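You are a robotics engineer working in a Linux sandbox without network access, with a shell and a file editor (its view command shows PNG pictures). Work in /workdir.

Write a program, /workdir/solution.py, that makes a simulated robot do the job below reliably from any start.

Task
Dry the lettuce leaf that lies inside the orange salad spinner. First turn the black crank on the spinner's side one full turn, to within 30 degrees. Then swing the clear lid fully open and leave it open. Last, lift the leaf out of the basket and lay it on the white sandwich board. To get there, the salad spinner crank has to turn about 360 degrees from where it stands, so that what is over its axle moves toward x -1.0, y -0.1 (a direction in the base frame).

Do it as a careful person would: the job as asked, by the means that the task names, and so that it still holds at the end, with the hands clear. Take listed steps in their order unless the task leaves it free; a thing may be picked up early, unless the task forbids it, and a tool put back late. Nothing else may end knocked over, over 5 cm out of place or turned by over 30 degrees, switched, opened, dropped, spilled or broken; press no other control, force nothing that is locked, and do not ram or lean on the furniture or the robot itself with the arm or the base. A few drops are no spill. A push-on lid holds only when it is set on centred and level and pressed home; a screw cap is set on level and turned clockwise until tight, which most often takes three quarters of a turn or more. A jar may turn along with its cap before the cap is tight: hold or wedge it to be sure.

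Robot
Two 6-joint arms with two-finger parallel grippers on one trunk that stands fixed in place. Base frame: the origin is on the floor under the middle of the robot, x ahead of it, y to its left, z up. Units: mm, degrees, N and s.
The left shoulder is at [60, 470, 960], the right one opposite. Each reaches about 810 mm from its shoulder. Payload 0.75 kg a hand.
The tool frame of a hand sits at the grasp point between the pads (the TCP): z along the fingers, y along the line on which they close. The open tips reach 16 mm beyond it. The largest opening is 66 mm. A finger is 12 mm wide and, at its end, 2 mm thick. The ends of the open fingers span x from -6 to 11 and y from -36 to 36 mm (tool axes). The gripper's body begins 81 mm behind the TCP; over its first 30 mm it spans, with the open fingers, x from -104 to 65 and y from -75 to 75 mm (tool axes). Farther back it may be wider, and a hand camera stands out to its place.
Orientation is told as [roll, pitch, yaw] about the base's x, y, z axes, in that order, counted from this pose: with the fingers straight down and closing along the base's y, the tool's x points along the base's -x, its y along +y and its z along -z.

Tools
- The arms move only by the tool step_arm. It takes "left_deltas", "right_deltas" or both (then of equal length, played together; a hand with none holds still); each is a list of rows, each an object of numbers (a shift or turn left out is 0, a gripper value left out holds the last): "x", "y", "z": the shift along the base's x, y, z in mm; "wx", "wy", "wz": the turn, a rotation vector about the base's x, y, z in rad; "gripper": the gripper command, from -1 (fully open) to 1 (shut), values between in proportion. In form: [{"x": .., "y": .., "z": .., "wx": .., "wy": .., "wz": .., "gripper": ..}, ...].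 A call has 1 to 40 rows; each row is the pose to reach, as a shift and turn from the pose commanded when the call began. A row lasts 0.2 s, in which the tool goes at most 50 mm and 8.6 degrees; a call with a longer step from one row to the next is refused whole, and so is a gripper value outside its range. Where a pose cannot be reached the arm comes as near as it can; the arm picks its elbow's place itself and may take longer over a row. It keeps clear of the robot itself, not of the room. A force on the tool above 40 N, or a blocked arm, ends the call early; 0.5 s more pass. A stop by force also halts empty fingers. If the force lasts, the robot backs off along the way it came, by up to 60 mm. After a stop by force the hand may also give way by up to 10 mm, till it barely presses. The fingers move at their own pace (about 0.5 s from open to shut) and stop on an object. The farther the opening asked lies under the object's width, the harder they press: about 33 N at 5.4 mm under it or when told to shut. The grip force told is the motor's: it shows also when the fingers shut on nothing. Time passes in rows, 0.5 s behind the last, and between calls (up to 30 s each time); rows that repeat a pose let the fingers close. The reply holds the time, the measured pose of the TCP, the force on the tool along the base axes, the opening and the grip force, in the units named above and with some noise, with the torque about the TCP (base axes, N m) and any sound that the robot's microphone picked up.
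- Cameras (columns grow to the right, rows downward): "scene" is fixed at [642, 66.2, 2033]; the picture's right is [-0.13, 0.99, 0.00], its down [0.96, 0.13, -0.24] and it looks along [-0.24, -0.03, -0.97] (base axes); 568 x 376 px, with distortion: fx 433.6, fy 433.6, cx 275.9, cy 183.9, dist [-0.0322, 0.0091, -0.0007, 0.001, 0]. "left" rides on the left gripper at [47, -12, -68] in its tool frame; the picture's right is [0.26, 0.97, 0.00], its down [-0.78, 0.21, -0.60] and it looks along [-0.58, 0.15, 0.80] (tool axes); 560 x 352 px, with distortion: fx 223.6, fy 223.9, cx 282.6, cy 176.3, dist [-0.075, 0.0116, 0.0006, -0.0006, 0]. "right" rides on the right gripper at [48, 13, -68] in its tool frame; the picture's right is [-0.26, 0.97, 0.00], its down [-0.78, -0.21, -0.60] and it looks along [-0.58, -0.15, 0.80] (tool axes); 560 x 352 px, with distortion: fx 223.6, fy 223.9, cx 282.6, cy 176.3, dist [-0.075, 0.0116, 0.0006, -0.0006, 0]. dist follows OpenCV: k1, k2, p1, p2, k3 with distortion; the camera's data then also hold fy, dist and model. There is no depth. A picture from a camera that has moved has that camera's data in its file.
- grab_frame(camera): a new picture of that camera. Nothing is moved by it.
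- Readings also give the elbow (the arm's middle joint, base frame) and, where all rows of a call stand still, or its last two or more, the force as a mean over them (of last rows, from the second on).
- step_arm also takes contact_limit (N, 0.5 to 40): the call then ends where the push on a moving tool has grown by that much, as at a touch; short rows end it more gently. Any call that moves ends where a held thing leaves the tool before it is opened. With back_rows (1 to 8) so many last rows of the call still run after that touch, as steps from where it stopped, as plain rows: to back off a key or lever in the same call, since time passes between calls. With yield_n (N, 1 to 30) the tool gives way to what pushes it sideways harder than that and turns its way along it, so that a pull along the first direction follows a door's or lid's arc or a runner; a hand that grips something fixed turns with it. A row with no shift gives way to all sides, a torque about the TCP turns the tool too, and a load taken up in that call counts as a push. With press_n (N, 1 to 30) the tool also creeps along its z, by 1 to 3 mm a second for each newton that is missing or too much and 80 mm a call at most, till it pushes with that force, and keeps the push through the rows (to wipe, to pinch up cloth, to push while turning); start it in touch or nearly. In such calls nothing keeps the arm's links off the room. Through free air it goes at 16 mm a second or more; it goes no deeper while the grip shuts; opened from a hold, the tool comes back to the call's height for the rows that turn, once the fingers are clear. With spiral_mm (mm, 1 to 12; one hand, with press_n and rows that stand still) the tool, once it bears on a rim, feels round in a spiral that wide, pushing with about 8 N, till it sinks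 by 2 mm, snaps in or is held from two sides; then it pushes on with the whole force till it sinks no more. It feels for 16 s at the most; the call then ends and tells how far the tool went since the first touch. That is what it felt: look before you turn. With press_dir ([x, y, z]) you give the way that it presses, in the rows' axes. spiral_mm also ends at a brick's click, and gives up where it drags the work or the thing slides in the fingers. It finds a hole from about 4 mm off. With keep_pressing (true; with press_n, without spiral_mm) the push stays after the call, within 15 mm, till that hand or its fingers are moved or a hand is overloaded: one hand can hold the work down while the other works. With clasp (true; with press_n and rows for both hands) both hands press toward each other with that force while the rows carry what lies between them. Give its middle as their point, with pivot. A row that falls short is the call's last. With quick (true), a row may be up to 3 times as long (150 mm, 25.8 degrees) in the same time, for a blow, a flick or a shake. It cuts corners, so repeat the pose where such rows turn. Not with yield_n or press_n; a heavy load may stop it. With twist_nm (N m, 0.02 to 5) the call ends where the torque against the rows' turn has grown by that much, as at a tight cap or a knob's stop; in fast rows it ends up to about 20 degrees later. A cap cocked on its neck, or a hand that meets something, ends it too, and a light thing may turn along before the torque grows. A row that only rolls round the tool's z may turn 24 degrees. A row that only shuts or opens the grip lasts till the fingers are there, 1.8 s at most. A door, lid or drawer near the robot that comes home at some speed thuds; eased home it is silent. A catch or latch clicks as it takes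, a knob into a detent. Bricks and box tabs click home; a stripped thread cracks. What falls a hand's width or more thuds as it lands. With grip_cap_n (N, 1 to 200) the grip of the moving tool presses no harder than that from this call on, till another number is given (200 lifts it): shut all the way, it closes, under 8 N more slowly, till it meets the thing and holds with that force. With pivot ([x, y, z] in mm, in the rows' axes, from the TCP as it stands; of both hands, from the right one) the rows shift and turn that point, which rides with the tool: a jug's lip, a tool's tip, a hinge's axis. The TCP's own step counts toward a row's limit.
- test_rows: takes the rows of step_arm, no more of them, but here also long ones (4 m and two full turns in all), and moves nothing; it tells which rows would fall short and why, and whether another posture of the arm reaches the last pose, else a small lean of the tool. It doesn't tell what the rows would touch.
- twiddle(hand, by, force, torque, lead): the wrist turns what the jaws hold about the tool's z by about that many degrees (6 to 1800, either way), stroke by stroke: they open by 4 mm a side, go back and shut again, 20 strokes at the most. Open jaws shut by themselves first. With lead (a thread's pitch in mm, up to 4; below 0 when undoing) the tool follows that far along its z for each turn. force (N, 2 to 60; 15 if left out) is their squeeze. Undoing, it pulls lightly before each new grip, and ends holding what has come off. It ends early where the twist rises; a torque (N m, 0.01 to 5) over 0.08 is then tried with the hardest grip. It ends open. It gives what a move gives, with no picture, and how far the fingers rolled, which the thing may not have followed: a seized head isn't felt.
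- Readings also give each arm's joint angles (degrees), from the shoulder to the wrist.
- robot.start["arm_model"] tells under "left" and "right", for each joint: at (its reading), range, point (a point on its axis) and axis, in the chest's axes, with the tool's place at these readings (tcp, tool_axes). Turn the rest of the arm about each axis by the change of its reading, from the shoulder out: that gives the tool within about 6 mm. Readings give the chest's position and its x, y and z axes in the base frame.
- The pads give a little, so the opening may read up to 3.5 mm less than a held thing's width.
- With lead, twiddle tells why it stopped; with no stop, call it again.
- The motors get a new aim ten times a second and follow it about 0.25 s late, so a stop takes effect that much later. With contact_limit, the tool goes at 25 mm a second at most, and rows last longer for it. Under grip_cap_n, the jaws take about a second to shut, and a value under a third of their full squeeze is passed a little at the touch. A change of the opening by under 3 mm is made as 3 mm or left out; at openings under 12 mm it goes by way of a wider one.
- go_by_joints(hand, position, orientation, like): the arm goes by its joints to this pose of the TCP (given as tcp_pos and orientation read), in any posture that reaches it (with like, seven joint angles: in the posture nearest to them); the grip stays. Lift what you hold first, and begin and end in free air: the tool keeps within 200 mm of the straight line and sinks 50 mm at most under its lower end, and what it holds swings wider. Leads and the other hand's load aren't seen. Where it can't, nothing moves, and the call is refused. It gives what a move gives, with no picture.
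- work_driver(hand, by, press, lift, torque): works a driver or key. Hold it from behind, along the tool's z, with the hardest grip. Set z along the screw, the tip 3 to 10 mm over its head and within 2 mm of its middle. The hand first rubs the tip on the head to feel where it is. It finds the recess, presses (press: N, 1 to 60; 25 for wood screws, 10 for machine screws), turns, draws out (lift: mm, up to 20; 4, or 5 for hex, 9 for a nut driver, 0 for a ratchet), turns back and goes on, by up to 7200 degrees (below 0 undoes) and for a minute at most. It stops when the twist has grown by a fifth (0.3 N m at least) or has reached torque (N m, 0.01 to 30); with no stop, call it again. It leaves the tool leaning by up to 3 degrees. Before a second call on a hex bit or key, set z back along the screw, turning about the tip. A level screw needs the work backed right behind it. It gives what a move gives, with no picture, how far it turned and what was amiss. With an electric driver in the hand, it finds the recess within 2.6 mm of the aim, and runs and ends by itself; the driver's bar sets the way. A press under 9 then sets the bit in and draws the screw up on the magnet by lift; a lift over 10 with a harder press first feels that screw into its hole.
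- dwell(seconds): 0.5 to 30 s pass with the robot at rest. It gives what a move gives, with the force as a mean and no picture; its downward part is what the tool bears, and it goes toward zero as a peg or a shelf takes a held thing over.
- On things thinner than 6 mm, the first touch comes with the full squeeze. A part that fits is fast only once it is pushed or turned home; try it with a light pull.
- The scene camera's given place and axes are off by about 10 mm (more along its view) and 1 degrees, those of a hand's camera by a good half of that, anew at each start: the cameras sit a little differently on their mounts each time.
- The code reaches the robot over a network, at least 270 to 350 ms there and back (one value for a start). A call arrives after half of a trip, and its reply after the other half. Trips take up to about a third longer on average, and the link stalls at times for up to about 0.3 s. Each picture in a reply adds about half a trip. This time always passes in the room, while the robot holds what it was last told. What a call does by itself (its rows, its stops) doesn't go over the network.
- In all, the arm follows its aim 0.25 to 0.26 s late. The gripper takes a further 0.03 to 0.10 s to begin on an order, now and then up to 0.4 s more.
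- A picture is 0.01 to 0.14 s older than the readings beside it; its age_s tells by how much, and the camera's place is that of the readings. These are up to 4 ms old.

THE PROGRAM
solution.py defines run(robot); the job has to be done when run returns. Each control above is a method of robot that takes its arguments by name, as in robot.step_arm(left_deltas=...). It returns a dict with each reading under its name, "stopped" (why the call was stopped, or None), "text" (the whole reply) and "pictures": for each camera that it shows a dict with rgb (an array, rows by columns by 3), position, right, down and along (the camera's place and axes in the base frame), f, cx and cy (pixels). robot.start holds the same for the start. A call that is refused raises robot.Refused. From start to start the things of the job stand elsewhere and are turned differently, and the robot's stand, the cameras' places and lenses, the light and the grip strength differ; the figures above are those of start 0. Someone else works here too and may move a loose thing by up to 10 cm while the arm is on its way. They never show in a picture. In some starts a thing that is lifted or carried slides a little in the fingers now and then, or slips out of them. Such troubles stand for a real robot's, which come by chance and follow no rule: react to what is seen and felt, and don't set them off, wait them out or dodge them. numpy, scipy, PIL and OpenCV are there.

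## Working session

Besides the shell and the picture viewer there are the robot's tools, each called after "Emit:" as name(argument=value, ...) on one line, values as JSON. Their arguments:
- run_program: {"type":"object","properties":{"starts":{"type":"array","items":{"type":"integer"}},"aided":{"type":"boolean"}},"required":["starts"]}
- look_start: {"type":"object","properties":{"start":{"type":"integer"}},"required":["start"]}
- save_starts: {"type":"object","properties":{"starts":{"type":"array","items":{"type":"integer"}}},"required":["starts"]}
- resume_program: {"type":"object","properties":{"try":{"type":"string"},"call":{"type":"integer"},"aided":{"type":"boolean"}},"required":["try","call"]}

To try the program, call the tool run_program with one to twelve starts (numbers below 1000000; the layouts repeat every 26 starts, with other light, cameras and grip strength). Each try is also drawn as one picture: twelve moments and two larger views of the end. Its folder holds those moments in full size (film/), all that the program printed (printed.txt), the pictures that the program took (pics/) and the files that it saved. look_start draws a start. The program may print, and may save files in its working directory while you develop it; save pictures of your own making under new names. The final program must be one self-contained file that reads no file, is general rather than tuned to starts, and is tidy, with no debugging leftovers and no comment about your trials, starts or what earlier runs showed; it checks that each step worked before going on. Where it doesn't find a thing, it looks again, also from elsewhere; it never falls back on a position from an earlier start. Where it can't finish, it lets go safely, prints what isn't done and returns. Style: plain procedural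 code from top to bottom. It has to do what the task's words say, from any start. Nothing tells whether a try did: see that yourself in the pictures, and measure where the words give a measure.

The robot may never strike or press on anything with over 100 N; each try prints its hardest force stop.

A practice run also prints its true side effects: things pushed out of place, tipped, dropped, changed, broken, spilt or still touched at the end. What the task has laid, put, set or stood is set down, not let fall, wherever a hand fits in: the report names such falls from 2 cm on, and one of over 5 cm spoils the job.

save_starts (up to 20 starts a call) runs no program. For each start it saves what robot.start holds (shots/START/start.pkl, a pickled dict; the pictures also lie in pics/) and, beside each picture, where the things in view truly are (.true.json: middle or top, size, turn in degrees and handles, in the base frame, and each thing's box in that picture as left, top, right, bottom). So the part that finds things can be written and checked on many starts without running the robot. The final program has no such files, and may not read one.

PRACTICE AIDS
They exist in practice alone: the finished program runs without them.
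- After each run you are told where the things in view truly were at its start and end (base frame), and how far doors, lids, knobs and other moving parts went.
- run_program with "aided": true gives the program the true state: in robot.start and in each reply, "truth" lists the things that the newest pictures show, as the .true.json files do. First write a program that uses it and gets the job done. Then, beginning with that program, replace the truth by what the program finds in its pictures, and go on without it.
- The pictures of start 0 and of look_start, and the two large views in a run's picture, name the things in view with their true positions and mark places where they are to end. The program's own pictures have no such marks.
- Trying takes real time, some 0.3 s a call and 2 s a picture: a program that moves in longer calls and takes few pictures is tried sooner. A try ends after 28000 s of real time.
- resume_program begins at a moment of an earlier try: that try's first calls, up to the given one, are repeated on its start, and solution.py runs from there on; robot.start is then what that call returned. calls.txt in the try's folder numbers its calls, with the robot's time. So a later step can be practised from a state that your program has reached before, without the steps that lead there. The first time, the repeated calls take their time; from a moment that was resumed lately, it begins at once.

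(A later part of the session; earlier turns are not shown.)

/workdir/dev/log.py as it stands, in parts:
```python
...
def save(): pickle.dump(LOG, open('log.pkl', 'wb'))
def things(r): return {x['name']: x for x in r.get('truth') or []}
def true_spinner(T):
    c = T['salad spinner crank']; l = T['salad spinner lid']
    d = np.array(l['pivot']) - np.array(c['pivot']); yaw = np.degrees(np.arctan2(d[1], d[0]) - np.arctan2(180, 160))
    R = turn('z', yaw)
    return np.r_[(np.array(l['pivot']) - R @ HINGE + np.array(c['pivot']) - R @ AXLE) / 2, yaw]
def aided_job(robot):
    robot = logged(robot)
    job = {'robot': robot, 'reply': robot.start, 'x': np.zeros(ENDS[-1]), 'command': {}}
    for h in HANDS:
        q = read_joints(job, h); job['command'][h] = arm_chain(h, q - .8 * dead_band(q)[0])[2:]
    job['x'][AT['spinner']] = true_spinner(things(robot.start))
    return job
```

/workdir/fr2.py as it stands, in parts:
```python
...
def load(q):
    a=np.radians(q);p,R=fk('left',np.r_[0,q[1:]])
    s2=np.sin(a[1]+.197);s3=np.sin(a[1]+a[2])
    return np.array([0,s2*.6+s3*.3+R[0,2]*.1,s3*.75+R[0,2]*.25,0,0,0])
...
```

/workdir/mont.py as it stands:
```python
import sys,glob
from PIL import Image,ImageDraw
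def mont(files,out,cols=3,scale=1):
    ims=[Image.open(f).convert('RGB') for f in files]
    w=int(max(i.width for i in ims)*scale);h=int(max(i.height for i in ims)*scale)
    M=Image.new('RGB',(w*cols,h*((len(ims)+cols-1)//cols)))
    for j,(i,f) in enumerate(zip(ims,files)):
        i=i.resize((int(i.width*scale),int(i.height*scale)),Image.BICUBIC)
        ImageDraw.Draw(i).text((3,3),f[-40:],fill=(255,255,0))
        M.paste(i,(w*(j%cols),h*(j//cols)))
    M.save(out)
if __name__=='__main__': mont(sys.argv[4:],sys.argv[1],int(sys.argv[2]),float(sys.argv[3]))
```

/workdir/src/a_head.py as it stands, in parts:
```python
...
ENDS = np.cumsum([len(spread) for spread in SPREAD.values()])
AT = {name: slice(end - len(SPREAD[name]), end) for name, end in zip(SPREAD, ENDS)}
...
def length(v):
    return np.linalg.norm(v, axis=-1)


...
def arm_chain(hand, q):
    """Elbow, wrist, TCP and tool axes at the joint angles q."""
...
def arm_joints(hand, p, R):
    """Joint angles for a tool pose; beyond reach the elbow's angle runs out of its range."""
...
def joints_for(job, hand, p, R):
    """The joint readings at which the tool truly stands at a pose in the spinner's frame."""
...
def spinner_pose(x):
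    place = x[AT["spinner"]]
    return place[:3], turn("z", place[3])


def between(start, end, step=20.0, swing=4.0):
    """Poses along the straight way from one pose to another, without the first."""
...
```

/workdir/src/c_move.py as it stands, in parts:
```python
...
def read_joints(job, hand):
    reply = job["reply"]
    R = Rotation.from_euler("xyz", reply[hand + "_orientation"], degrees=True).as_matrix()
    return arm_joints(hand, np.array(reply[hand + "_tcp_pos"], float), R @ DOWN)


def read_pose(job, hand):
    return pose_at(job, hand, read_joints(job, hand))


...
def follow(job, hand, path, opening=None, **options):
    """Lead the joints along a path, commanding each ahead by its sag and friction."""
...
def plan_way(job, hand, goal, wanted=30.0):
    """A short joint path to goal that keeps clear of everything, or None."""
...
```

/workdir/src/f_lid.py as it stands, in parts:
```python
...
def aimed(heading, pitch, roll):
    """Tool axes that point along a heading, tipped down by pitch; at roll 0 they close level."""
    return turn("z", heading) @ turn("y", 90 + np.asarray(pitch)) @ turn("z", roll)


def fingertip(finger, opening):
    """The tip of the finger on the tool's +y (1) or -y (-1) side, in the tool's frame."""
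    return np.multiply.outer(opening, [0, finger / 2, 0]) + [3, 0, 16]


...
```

View /workdir/m.png

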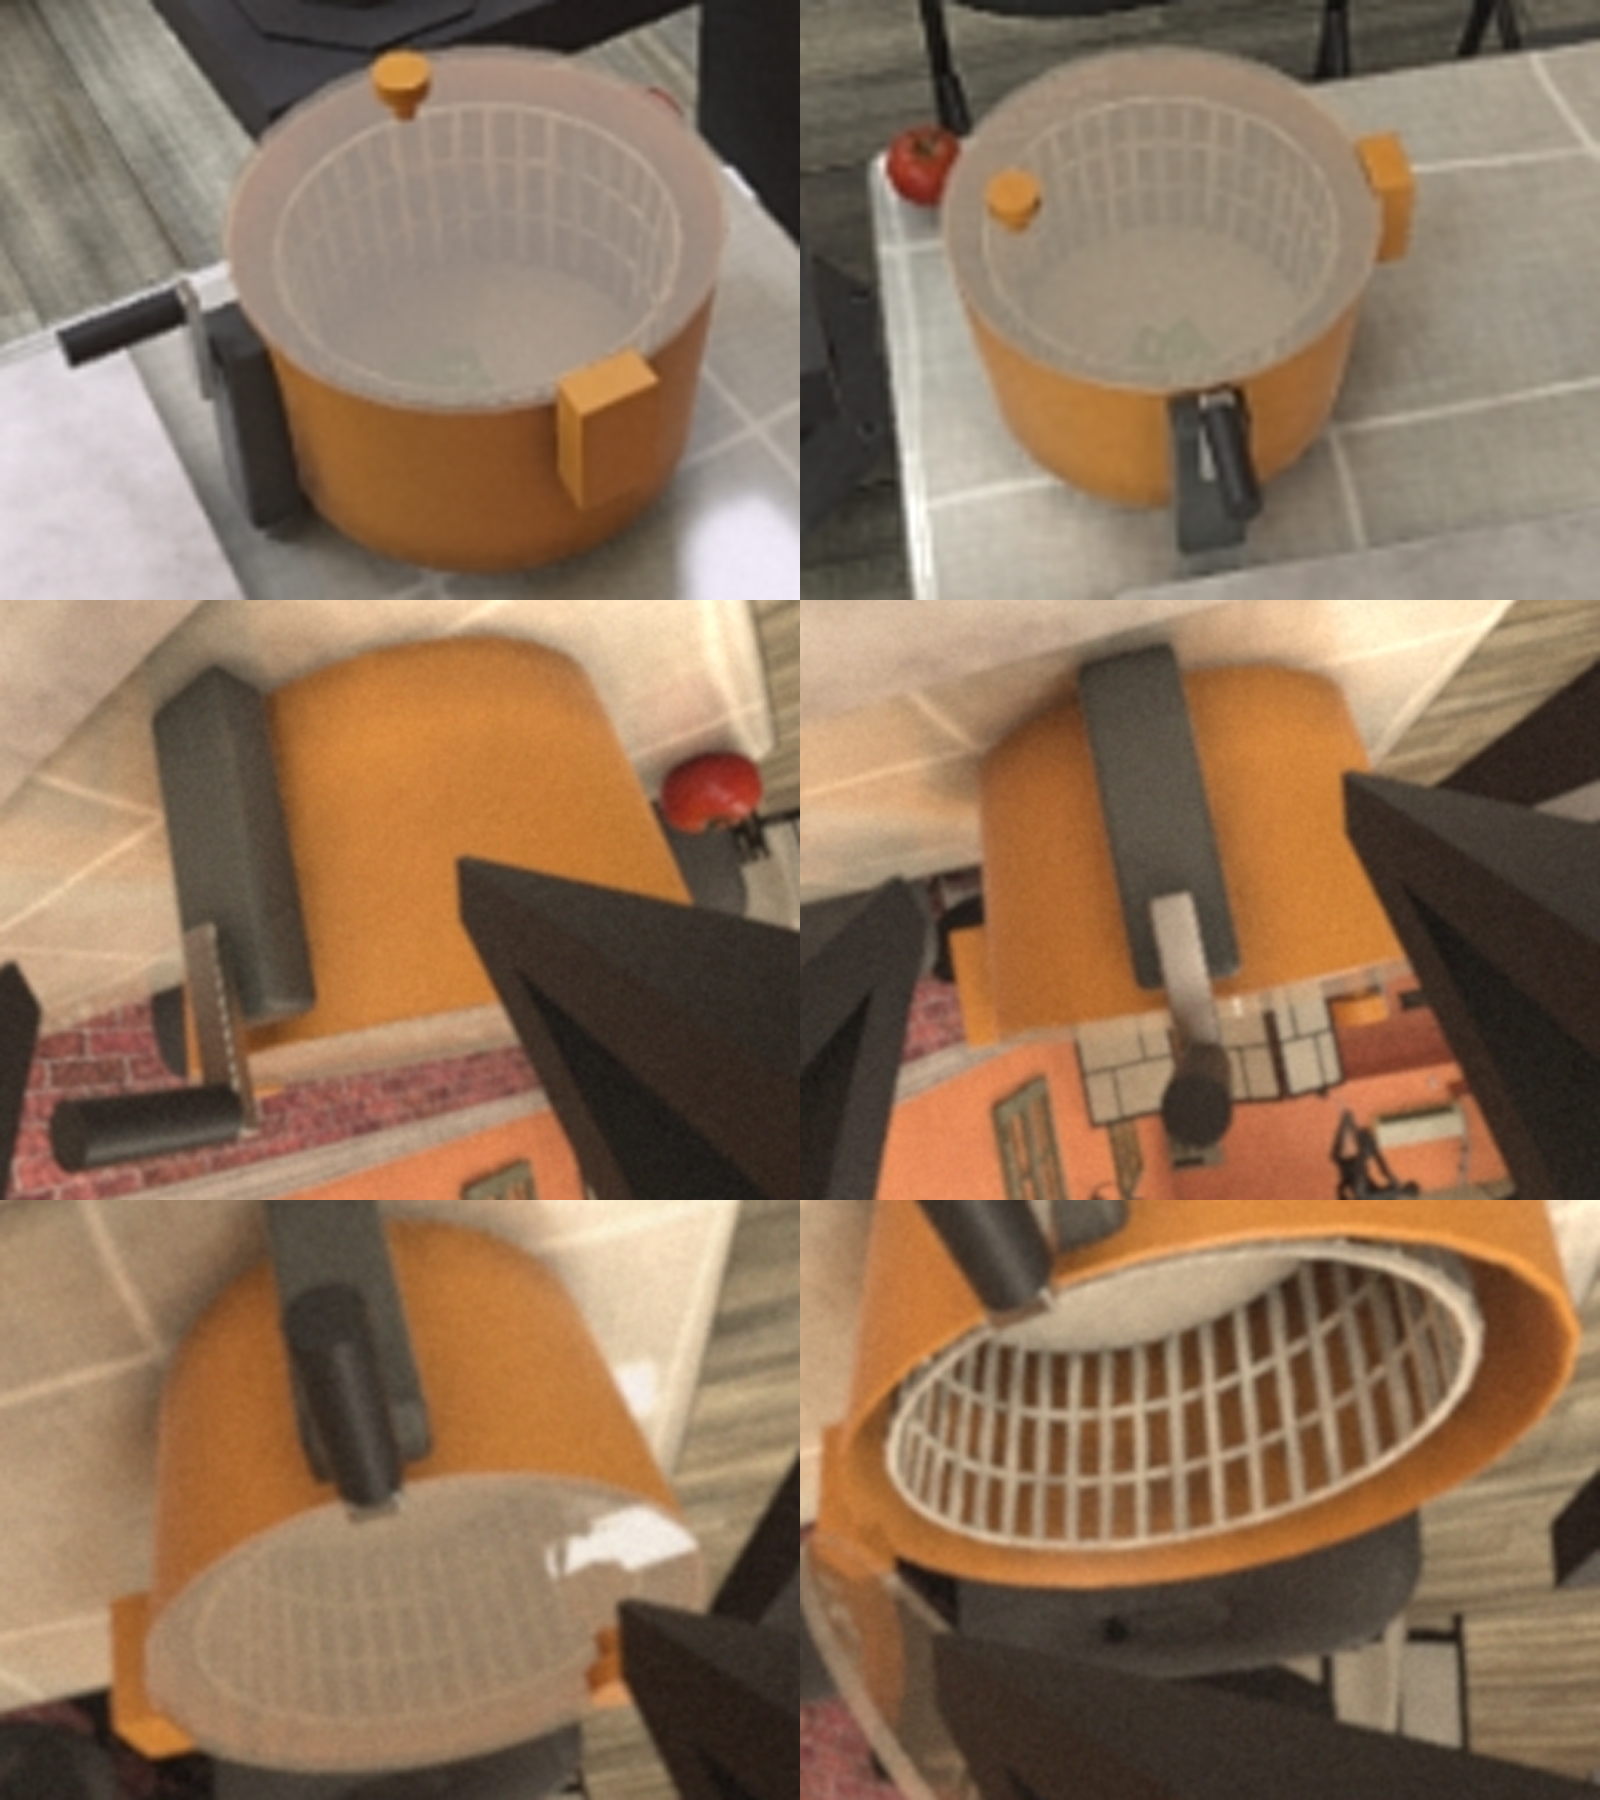

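```bash
cd /workdir && python3 mont.py m.png 3 1 runs/014_start0/pics/00[469]_left.png runs/014_start15/pics/00[469]_left.png runs/014_start15/pics/01[258]_left.png runs/014_start15/pics/0{21,24,30}_left.png
```

```text
(no output)
```

View /workdir/m.png

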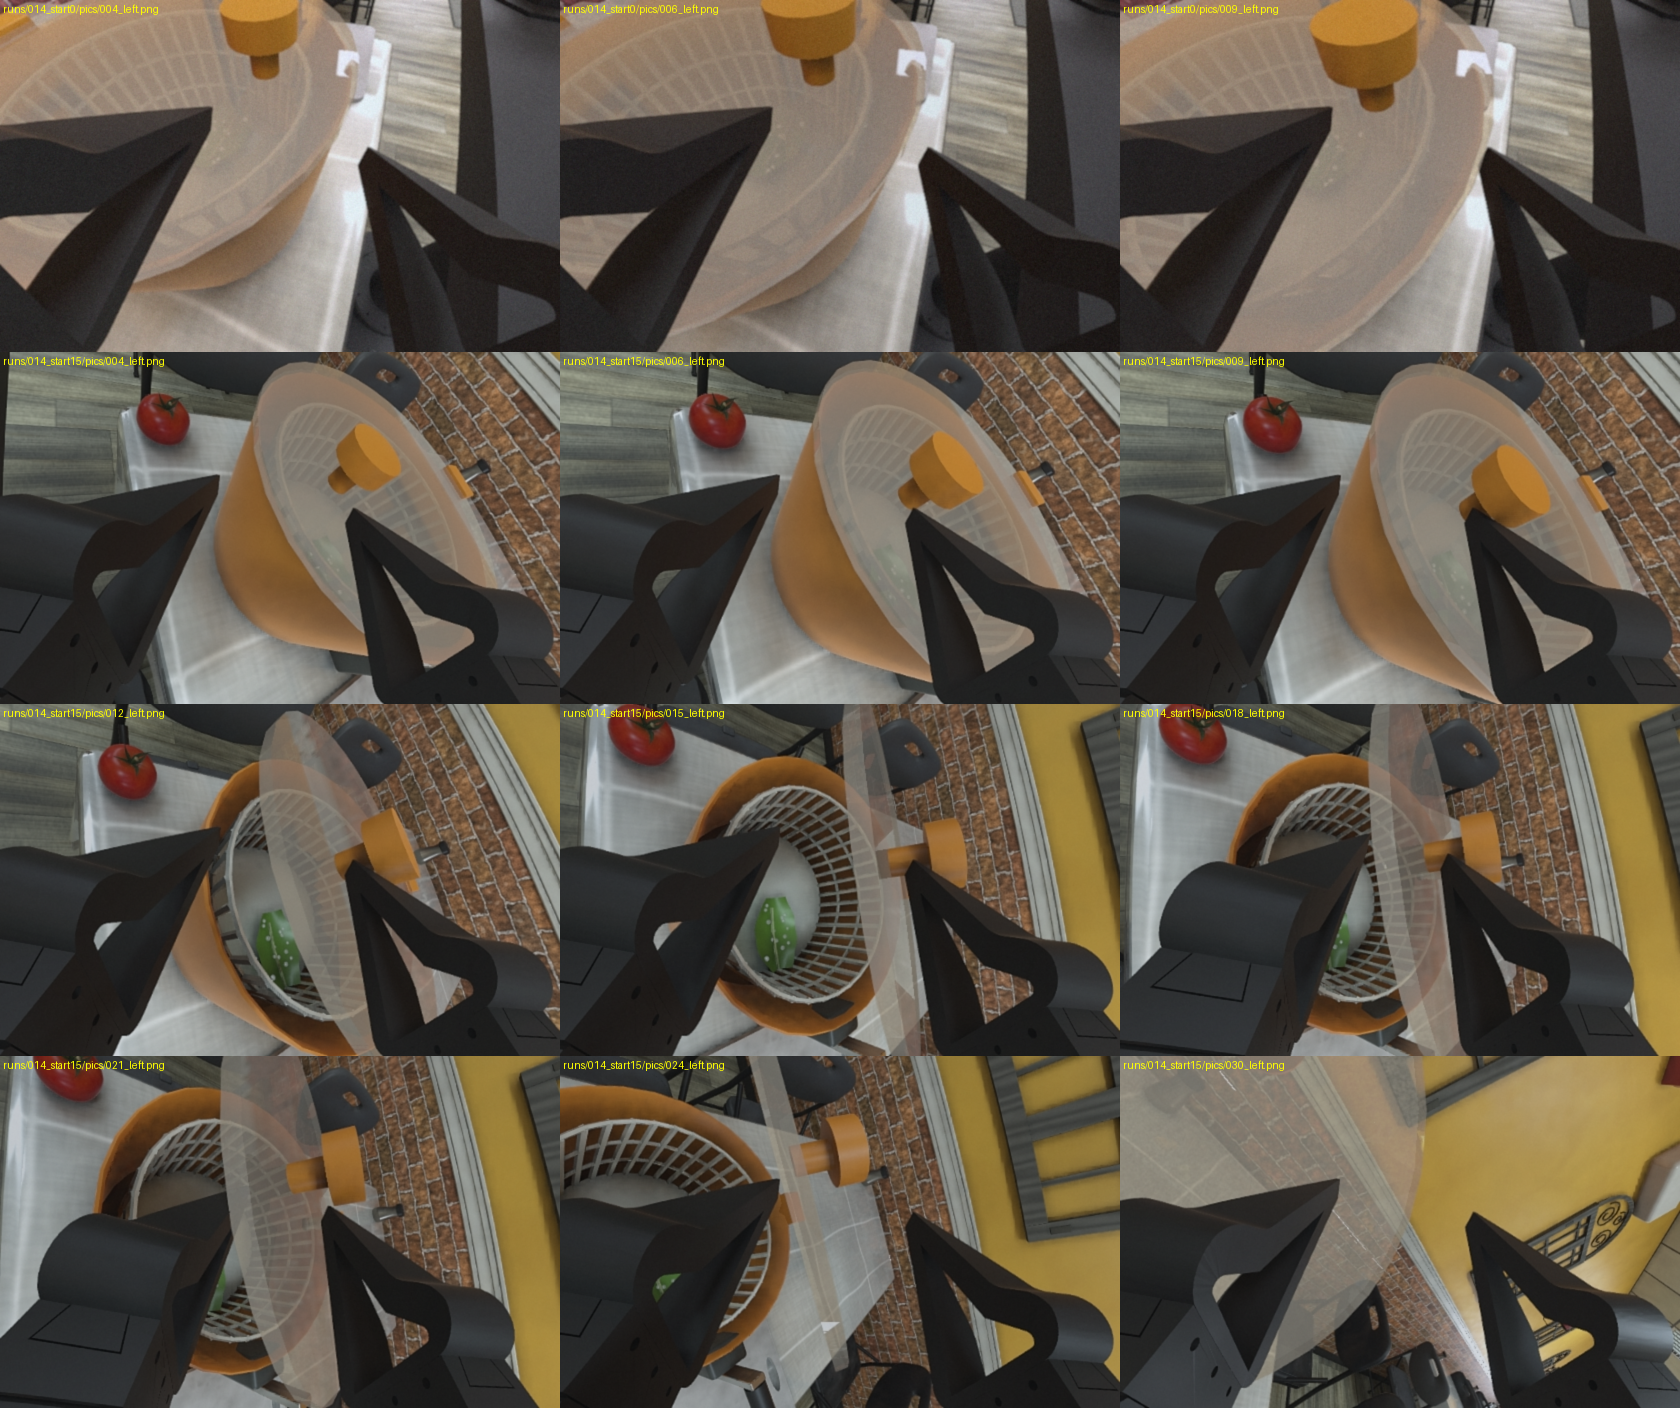

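```bash
cd /workdir && tail -3 runs/014_start15/calls.txt; cat > dev/e8.py <<'EOF'
def line(job,h,p,R,step=20,opening=None,**o):
    return follow(job,h,joints_for(job,h,*between(read_pose(job,h),(np.array(p,float),R),step)),opening,**o)
def st(job,tag):
    T=things(job['reply']);h=job['h'];o,A=spinner_pose(job['x'])
    try: print(tag,'leaf',(np.array(T['lettuce leaf']['centre'])-o)@A,T['lettuce leaf'],'tcp',read_pose(job,h)[0],'F',job['reply'][h+'_force'],job['reply'][h+'_opening'],job['reply'][h+'_finger_force'],job['reply'].get('heard'))
    except Exception as e: print(tag,e)
def run(robot):
    job=aided_job(robot);robot=job['robot'];h=job['h']='left'
    job['x'][AT['lid']]=100
    R=aimed(-90,75,180);print(R)
    g=np.array([0,-55,26.])-16*R[:,2]
    follow(job,h,plan_way(job,h,joints_for(job,h,g+[0,0,190],R)));robot.grab_frame(camera=h);robot.grab_frame(camera='scene')
    for d in (120,70,35):
        line(job,h,g+[0,0,d],R);robot.grab_frame(camera=h);st(job,d)
    line(job,h,g+[0,30,30],R);robot.grab_frame(camera=h)
    line(job,h,g+[25,10,30],R);robot.grab_frame(camera=h)
    line(job,h,g+[0,0,30],R)
    line(job,h,g,R,4);robot.grab_frame(camera=h);st(job,'down')
    line(job,h,g,R,4,0,grip_cap_n=3);robot.grab_frame(camera=h);st(job,'shut')
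    line(job,h,g+[0,0,60],R,6);robot.grab_frame(camera=h);st(job,'up')
    line(job,h,g+[0,0,220],R,15);robot.grab_frame(camera=h);robot.grab_frame(camera='scene');st(job,'up')
    save()
EOF
cat src/a_head.py src/b_clear.py src/c_move.py src/f_lid.py dev/log.py dev/e8.py > solution.py
```

```text
28 38.6 s grab_frame
29 39.1 s grab_frame
30 40.8 s step_arm
```

Emit:
resume_program(try="014_start15", call=30, aided=true)

```text
start 15: the program ran to its end; ended at 77 s after 24 calls; force stops 0; side effects: none; picture: runs/015_start15/film.png
truly, at the start (base frame, mm): salad spinner crank middle [487.0, 23.0, 937.0], turned to -0.0 degrees (shut 0.0, open 360.0); salad spinner lid middle [485.0, 232.0, 929.0], turned to -0.0 degrees (shut 0.0, open 100.0); lettuce leaf middle [488.0, 177.0, 779.0], turned 0.0 degrees; board top [467.0, -93.0, 760.0], turned 0.0 degrees; tomato middle [329.0, 443.0, 774.0], turned 0.0 degrees
truly, at the end (base frame, mm): salad spinner crank middle [487.0, 23.0, 937.0], turned to -0.4 degrees (shut 0.0, open 360.0); salad spinner lid middle [674.0, 231.0, 1094.0], turned to 100.0 degrees (shut 0.0, open 100.0); lettuce leaf middle [480.0, 178.0, 779.0], turned 0.0 degrees; board top [467.0, -93.0, 760.0], turned 0.0 degrees; salad spinner middle [501.0, 220.0, 843.0], turned -90.0 degrees; salad spinner basket middle [488.0, 232.0, 805.0], turned to -2.1 degrees (shut 0.0, open 360.0); sandwich board middle [467.0, -93.0, 755.0], turned 0.0 degrees; tomato middle [329.0, 443.0, 774.0], turned 0.0 degrees
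truly, parts that move: salad spinner crank turns from 0 (shut) to 360 (open) degrees: -0 at the start, -0.4 to 0.1 on the way, -0.4 at the end; salad spinner lid turns from 0 (shut) to 100 (open) degrees: -0 at the start, -0 to 100 on the way, 100 at the end; salad spinner basket turns from 0 (shut) to 360 (open) degrees: -0 at the start, -2.1 to 0.6 on the way, -2.1 at the end
[[ 0.  -1.   0. ]
 [-1.  -0.  -0.3]
 [ 0.3  0.  -1. ]]
120 leaf [  0.3 -55.   30. ] {'name': 'lettuce leaf', 'centre': [488.0, 177.0, 779.0], 'size': [60.0, 100.0, 14.0], 'yaw': 0.0, 'tilt': 0, 'foot_top_z': [772.0, 786.0]} tcp [ -5.9 -49.7 173.8] F [4.6, -1.0, 5.7] 66.1 0.1 None
70 leaf [  0.3 -55.   30. ] {'name': 'lettuce leaf', 'centre': [488.0, 177.0, 779.0], 'size': [60.0, 100.0, 14.0], 'yaw': 0.0, 'tilt': 0, 'foot_top_z': [772.0, 786.0]} tcp [ -6.5 -50.7 123.7] F [4.2, -3.2, 5.8] 66.1 0.0 None
35 leaf [  0.3 -55.   30. ] {'name': 'lettuce leaf', 'centre': [488.0, 177.0, 779.0], 'size': [60.0, 100.0, 14.0], 'yaw': 0.0, 'tilt': 0, 'foot_top_z': [772.0, 786.0]} tcp [ -7.8 -49.2  89.4] F [5.6, -3.2, 5.9] 66.1 0.0 None
down leaf [  1.3 -55.   30. ] {'name': 'lettuce leaf', 'centre': [489.0, 177.0, 779.0], 'size': [60.0, 100.0, 14.0], 'yaw': 0.0, 'tilt': 0, 'foot_top_z': [772.0, 786.0]} tcp [ -5.3 -50.8  54. ] F [-10.3, 5.9, 5.3] 65.7 0.2 None
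shut leaf [ -4.7 -54.   30. ] {'name': 'lettuce leaf', 'centre': [483.0, 178.0, 779.0], 'size': [60.0, 100.0, 14.0], 'yaw': 0.0, 'tilt': 0, 'foot_top_z': [772.0, 786.0]} tcp [ -4.9 -49.9  53.9] F [-11.6, 6.1, 4.2] 46.0 0.1 None
up leaf [ -7.7 -54.   30. ] {'name': 'lettuce leaf', 'centre': [480.0, 178.0, 779.0], 'size': [60.0, 100.0, 14.0], 'yaw': 0.0, 'tilt': 0, 'foot_top_z': [772.0, 786.0]} tcp [ -6.5 -49.6 115.9] F [-3.8, 1.2, -7.4] 0.0 20.1 None
up leaf [ -7.7 -54.   30. ] {'name': 'lettuce leaf', 'centre': [480.0, 178.0, 779.0], 'size': [60.0, 100.0, 14.0], 'yaw': 0.0, 'tilt': 0, 'foot_top_z': [772.0, 786.0]} tcp [ -7.  -48.3 274.9] F [-14.2, 8.9, -8.9] 0.0 20.6 None
```

```bash
cd /workdir && python3 mont.py m.png 3 1 $(ls runs/015_start15/pics/*_left.png | tail -10 | head -9); cat > chk.py <<'EOF'
exec(''.join(open(f).read() for f in ('src/a_head.py','src/b_clear.py','src/c_move.py','src/f_lid.py','dev/log.py')))
L=pickle.load(open('runs/014_start0/log.pkl','rb'))
job={'x':np.zeros(ENDS[-1])};job['x'][:4]=true_spinner(things(L[0][1]))
job['reply']=L[8][1];p,R=read_pose(job,'left');print(p+R@fingertip(-1,66))
EOF
python3 chk.py
```

```text
[-101.2    6.7  190.8]
```

View /workdir/m.png

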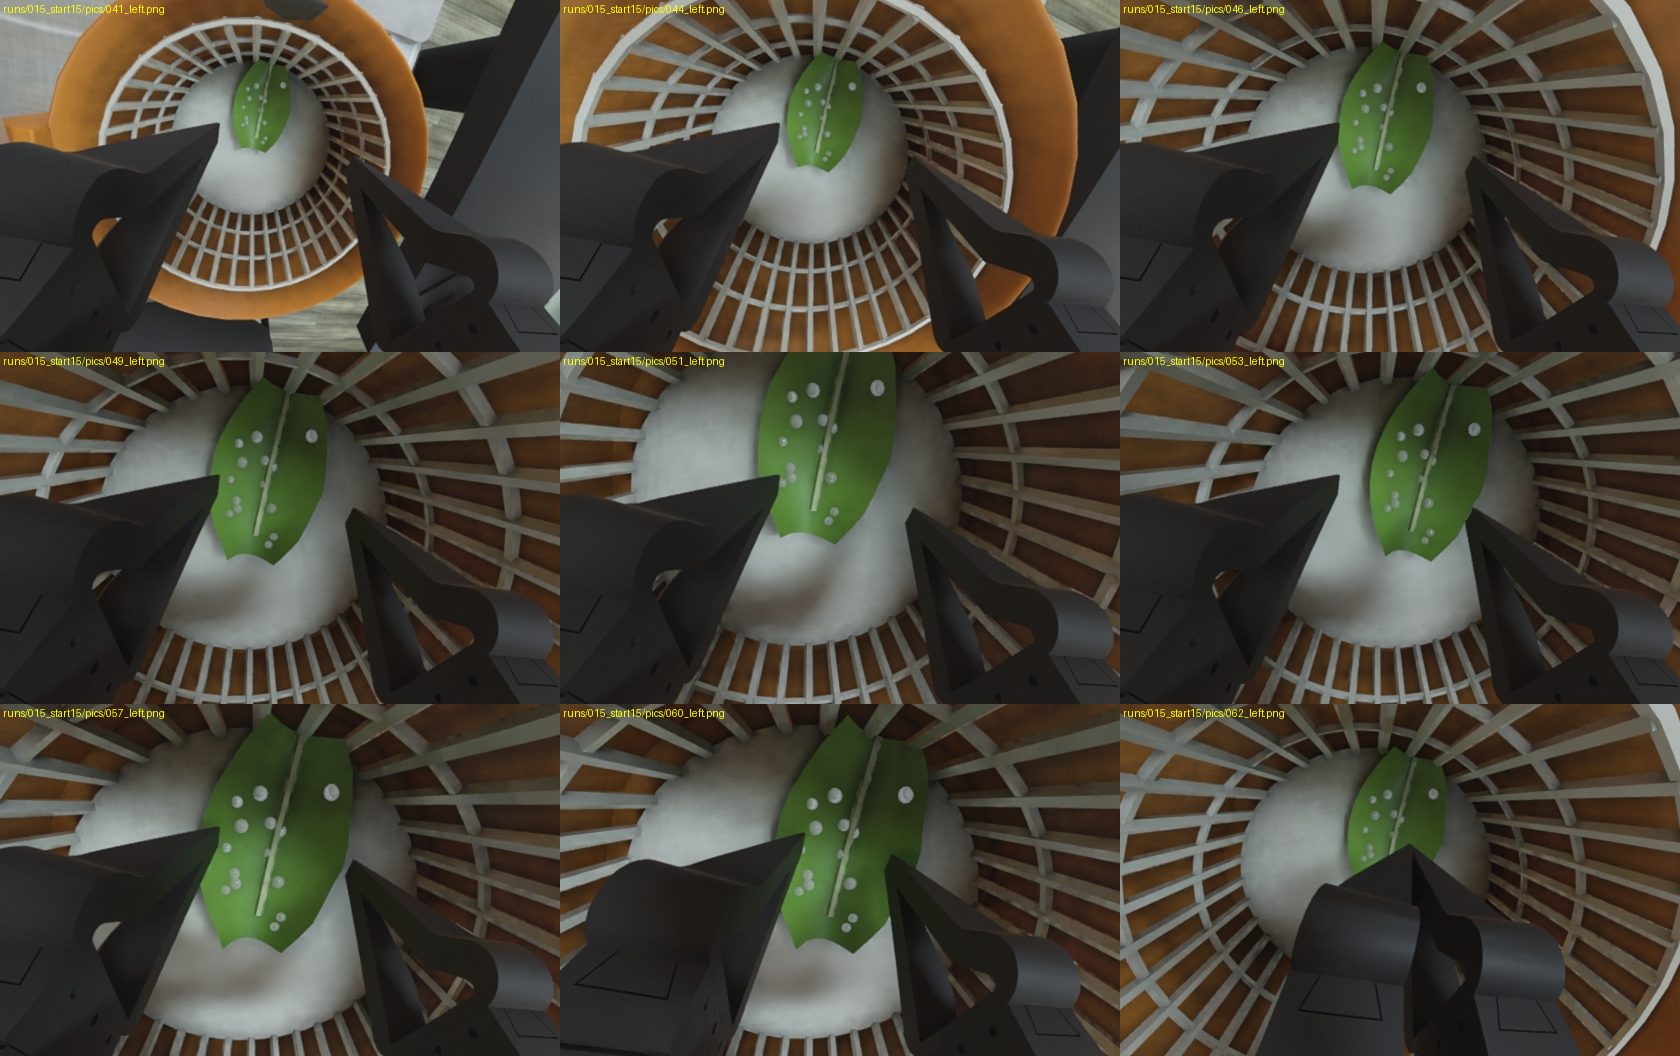

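```bash
cd /workdir && cat >> src/c_move.py <<'EOF'
def settle(job, hand, goal):
    """In free air, work off what is left between the joints' readings and their goal."""
    for _ in range(2):
        at = read_joints(job, hand)
        if length(arm_chain(hand, at)[2] - arm_chain(hand, goal)[2]) < 3:
            return
        command = arm_joints(hand, *job["command"][hand])
        job["command"][hand] = arm_chain(hand, command + np.clip(at - goal, -3, 3))[2:]
        follow(job, hand, [goal])


EOF
python3 - <<'EOF'
s=open('dev/e8.py').read()
a=s.index("    follow(job,h,plan_way")
s=s[:a]+'''    q=joints_for(job,h,g+[0,0,190],R);follow(job,h,plan_way(job,h,q));settle(job,h,q)
    for dy in (0,25,38):
        G=g+[0,dy,0]
        line(job,h,G+[0,0,30],R)
        line(job,h,G,R,4);robot.grab_frame(camera=h);st(job,'down')
        job['reply']=robot.step_arm(left_deltas=[{'gripper':1}],grip_cap_n=3);st(job,'shut')
        job['reply']=robot.dwell(seconds=1.5);robot.grab_frame(camera=h);st(job,'shut')
        line(job,h,G+[0,0,60],R,6);robot.grab_frame(camera=h);st(job,'up')
        job['reply']=robot.dwell(seconds=5);st(job,'wait')
        line(job,h,G,R,6);job['reply']=robot.step_arm(left_deltas=[{'gripper':-1}]);st(job,'open')
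        line(job,h,G+[0,0,30],R)
    save()
'''
open('dev/e8.py','w').write(s)
EOF
cat src/a_head.py src/b_clear.py src/c_move.py src/f_lid.py dev/log.py dev/e8.py > solution.py
```

```text
(no output)
```

Emit:
resume_program(try="014_start15", call=30, aided=true)

```text
start 15: the program ran to its end; ended at 131 s after 39 calls; force stops 0; side effects: spinner basket is still touched; picture: runs/016_start15/film.png
truly, at the start (base frame, mm): salad spinner crank middle [487.0, 23.0, 937.0], turned to -0.0 degrees (shut 0.0, open 360.0); salad spinner lid middle [485.0, 232.0, 929.0], turned to -0.0 degrees (shut 0.0, open 100.0); lettuce leaf middle [488.0, 177.0, 779.0], turned 0.0 degrees; board top [467.0, -93.0, 760.0], turned 0.0 degrees; tomato middle [329.0, 443.0, 774.0], turned 0.0 degrees
truly, at the end (base frame, mm): salad spinner crank middle [486.0, 25.0, 937.0], turned to 0.3 degrees (shut 0.0, open 360.0); salad spinner lid middle [674.0, 232.0, 1094.0], turned to 100.0 degrees (shut 0.0, open 100.0); lettuce leaf middle [473.0, 182.0, 779.0], turned 14.0 degrees; board top [467.0, -93.0, 760.0], turned 0.0 degrees; salad spinner middle [501.0, 221.0, 843.0], turned -91.0 degrees; salad spinner basket middle [488.0, 234.0, 805.0], turned to 1.4 degrees (shut 0.0, open 360.0); tomato middle [329.0, 443.0, 774.0], turned 0.0 degrees; sandwich board middle [467.0, -93.0, 755.0], turned 0.0 degrees
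truly, parts that move: salad spinner crank turns from 0 (shut) to 360 (open) degrees: -0 at the start, -0.1 to 0.4 on the way, 0.3 at the end; salad spinner lid turns from 0 (shut) to 100 (open) degrees: -0 at the start, -0 to 100 on the way, 100 at the end; salad spinner basket turns from 0 (shut) to 360 (open) degrees: 0 at the start, -0.3 to 1.9 on the way, 1.4 at the end
af [  0.3 -54.   30. ] {'name': 'lettuce leaf', 'centre': [488.0, 178.0, 779.0], 'size': [60.0, 100.0, 14.0], 'yaw': 0.0, 'tilt': 0, 'foot_top_z': [772.0, 786.0]} tcp [ -1.5 -27.6  40.5] F [4.4, -0.4, 5.2] 58.5 2.4 None
shut leaf [  0.3 -54.   30. ] {'name': 'lettuce leaf', 'centre': [488.0, 178.0, 779.0], 'size': [60.0, 100.0, 14.0], 'yaw': 0.0, 'tilt': 0, 'foot_top_z': [772.0, 786.0]} tcp [ -1.5 -27.5  40.5] F [4.3, -1.1, 6.0] 58.5 2.5 None
up leaf [  1.3 -53.   92. ] {'name': 'lettuce leaf', 'centre': [489.0, 179.0, 841.0], 'size': [60.0, 100.0, 14.0], 'yaw': 0.0, 'tilt': 0, 'foot_top_z': [833.0, 848.0]} tcp [  0.5 -25.7 101.9] F [-3.5, 1.4, -9.4] 58.5 2.7 None
wait leaf [  1.3 -53.   92. ] {'name': 'lettuce leaf', 'centre': [489.0, 179.0, 841.0], 'size': [60.0, 100.0, 14.0], 'yaw': 0.0, 'tilt': 0, 'foot_top_z': [834.0, 848.0]} tcp [  0.6 -25.7 102.4] F [-3.8, 0.4, -8.3] 58.5 1.8 None
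open leaf [  0.3 -54.   30. ] {'name': 'lettuce leaf', 'centre': [488.0, 178.0, 779.0], 'size': [60.0, 100.0, 14.0], 'yaw': 0.0, 'tilt': 0, 'foot_top_z': [772.0, 786.0]} tcp [ -0.8 -27.3  42.1] F [1.9, -0.7, 0.8] 66.1 0.0 None
down leaf [  1.3 -54.   32. ] {'name': 'lettuce leaf', 'centre': [489.0, 178.0, 781.0], 'size': [60.0, 100.0, 14.0], 'yaw': 1.0, 'tilt': 3, 'foot_top_z': [772.0, 789.0]} tcp [ -4.8 -27.1  52. ] F [-7.2, -8.0, 15.9] 65.7 0.1 None
shut leaf [  0.3 -54.   30. ] {'name': 'lettuce leaf', 'centre': [488.0, 178.0, 779.0], 'size': [60.0, 100.0, 14.0], 'yaw': 1.0, 'tilt': 1, 'foot_top_z': [772.0, 787.0]} tcp [ -3.5 -27.5  51.8] F [-1.3, -10.1, 13.9] 56.6 2.6 None
shut leaf [  0.3 -54.   30. ] {'name': 'lettuce leaf', 'centre': [488.0, 178.0, 779.0], 'size': [60.0, 100.0, 14.0], 'yaw': 1.0, 'tilt': 1, 'foot_top_z': [772.0, 787.0]} tcp [ -3.4 -27.5  51.8] F [-2.4, -10.8, 14.1] 56.2 2.8 None
up leaf [  1.3 -54.   30. ] {'name': 'lettuce leaf', 'centre': [489.0, 178.0, 779.0], 'size': [60.0, 100.0, 14.0], 'yaw': 2.0, 'tilt': 0, 'foot_top_z': [772.0, 786.0]} tcp [ -0.6 -12.6 104.2] F [-1.4, 0.2, -7.5] 24.3 0.0 None
wait leaf [  1.3 -54.   30. ] {'name': 'lettuce leaf', 'centre': [489.0, 178.0, 779.0], 'size': [60.0, 100.0, 14.0], 'yaw': 2.0, 'tilt': 0, 'foot_top_z': [772.0, 786.0]} tcp [  1.1 -11.8 105.4] F [-0.6, -0.5, -6.6] 1.1 0.0 None
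open leaf [-15.7 -51.1  30. ] {'name': 'lettuce leaf', 'centre': [472.0, 181.0, 779.0], 'size': [60.0, 100.0, 14.0], 'yaw': 12.0, 'tilt': 0, 'foot_top_z': [772.0, 786.0]} tcp [ -2.1 -27.2  52.9] F [-2.4, 0.5, -0.2] 65.7 0.0 None
```

```bash
cd /workdir && sed -e "s/{'name.*'yaw'/yaw/" runs/016_start15/printed.txt | head -9; python3 mont.py m.png 3 1 $(ls runs/016_start15/pics/*_left.png | tail -9 | head -6)
```

```text
[[ 0.  -1.   0. ]
 [-1.  -0.  -0.3]
 [ 0.3  0.  -1. ]]
down leaf [  0.3 -55.   30. ] yaw: 0.0, 'tilt': 0, 'foot_top_z': [772.0, 786.0]} tcp [ -0.8 -50.9  41.2] F [6.3, -3.0, 5.1] 66.1 0.0 None
shut leaf [  0.3 -54.   30. ] yaw: 0.0, 'tilt': 0, 'foot_top_z': [772.0, 786.0]} tcp [ -0.9 -50.7  40.2] F [-8.1, 5.0, 3.4] 58.5 2.8 None
shut leaf [  0.3 -54.   30. ] yaw: 0.0, 'tilt': 0, 'foot_top_z': [772.0, 786.0]} tcp [ -1.  -50.7  40.1] F [-10.7, 4.9, 4.9] 58.5 2.6 None
up leaf [  0.3 -56.   92. ] yaw: 0.0, 'tilt': 0, 'foot_top_z': [834.0, 849.0]} tcp [ -1.1 -51.7 102.3] F [-2.7, 2.7, -9.9] 58.5 2.5 None
wait leaf [  0.3 -56.   93. ] yaw: -1.0, 'tilt': 0, 'foot_top_z': [835.0, 849.0]} tcp [ -1.1 -51.7 102.7] F [-1.7, 0.9, -8.6] 58.5 2.3 None
open leaf [  0.3 -54.   30. ] yaw: 0.0, 'tilt': 0, 'foot_top_z': [772.0, 786.0]} tcp [ -0.8 -50.7  40.4] F [0.7, -0.8, 1.8] 66.1 0.1 None
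```

View /workdir/m.png

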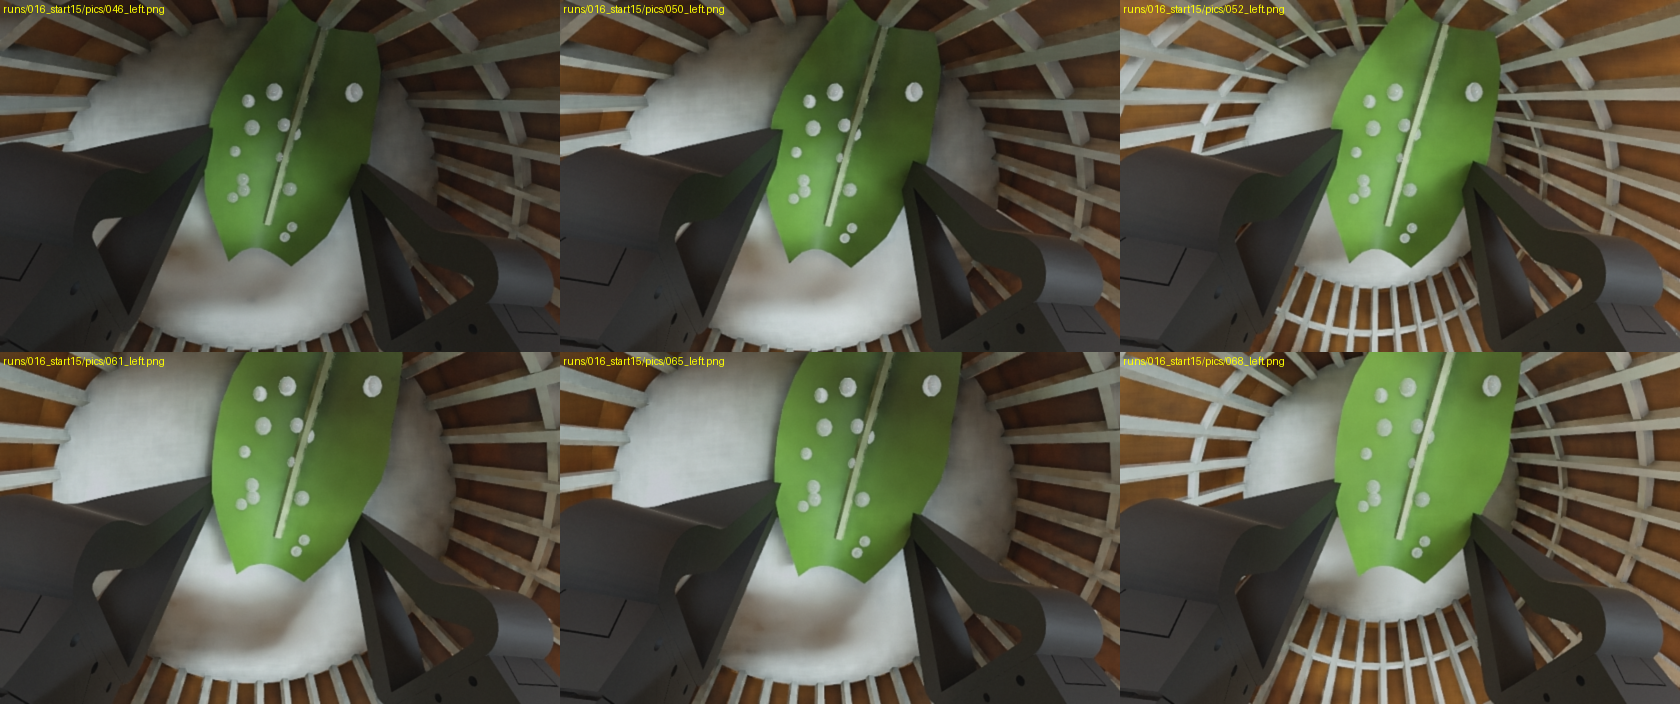

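```bash
cd /workdir && python3 - <<'EOF'
import pickle,numpy as np
L=pickle.load(open('runs/013_start0/log.pkl','rb'))
for n,r,k in L[:4]:
    print(n,[ (c,{a:b for a,b in p.items() if a!='rgb'}) for c,p in r['pictures'].items()][-1:])
print(L[0][1]['arm_model']['right'])
EOF
python3 mont.py m.png 4 0.8 $(ls runs/013_start2/pics/*_{left,right}.png | tail -24 | head -24)
```

```text
start [('left', {'position': array([ 253.5,  457.1, 1225.9]), 'right': array([-2.541e-01,  9.672e-01, -1.000e-04]), 'down': array([0.781 , 0.2052, 0.5898]), 'along': array([ 0.5705,  0.1499, -0.8075]), 'f': 223.6, 'cx': 282.6, 'cy': 176.3, 'fy': 223.9, 'dist': array([-0.075 ,  0.0116,  0.0006, -0.0006,  0.    ]), 'model': 'radial', 'age_s': 0.032})]
step_arm []
grab_frame [('left', {'position': array([ 242.2,  221.4, 1191.4]), 'right': array([0.8574, 0.4635, 0.2237]), 'down': array([ 0.1626, -0.6564,  0.7367]), 'along': array([ 0.4883, -0.5953, -0.6381]), 'f': 223.6, 'cx': 282.6, 'cy': 176.3, 'fy': 223.9, 'dist': array([-0.075 ,  0.0116,  0.0006, -0.0006,  0.    ]), 'model': 'radial', 'age_s': 0.039})]
step_arm []
{'at': [0.0, -19.34, 0.0, 90.95, 0.1, 108.83, 0.1], 'range': [[-175.0, 175.0], [-104.0, 70.0], [0.0, 0.0], [2.0, 178.0], [-175.0, 175.0], [-105.0, 126.0], [-175.0, 175.0]], 'point': [[60.0, -470.0, -48.0], [60.0, -470.0, 0.0], [60.0, -470.0, 0.0], [16.8, -470.0, 302.8], [206.6, -470.0, 365.9], [301.5, -470.0, 397.4], [300.7, -469.8, 292.7]], 'axis': [[0.0, 0.0, 1.0], [0.0, 1.0, 0.0], [0.0, 0.0, 0.0], [0.0, 1.0, 0.0], [0.9489, 0.0, 0.3155], [-0.0005, 1.0, 0.0017], [-0.0076, 0.0017, -1.0]], 'slides': [False, False, False, False, False, False, False], 'tcp': [300.0, -469.7, 197.7], 'tool_axes': [[-1.0, 0.0019, 0.0069], [0.0019, 1.0, 0.0017], [-0.0068, 0.0017, -1.0]]}
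```

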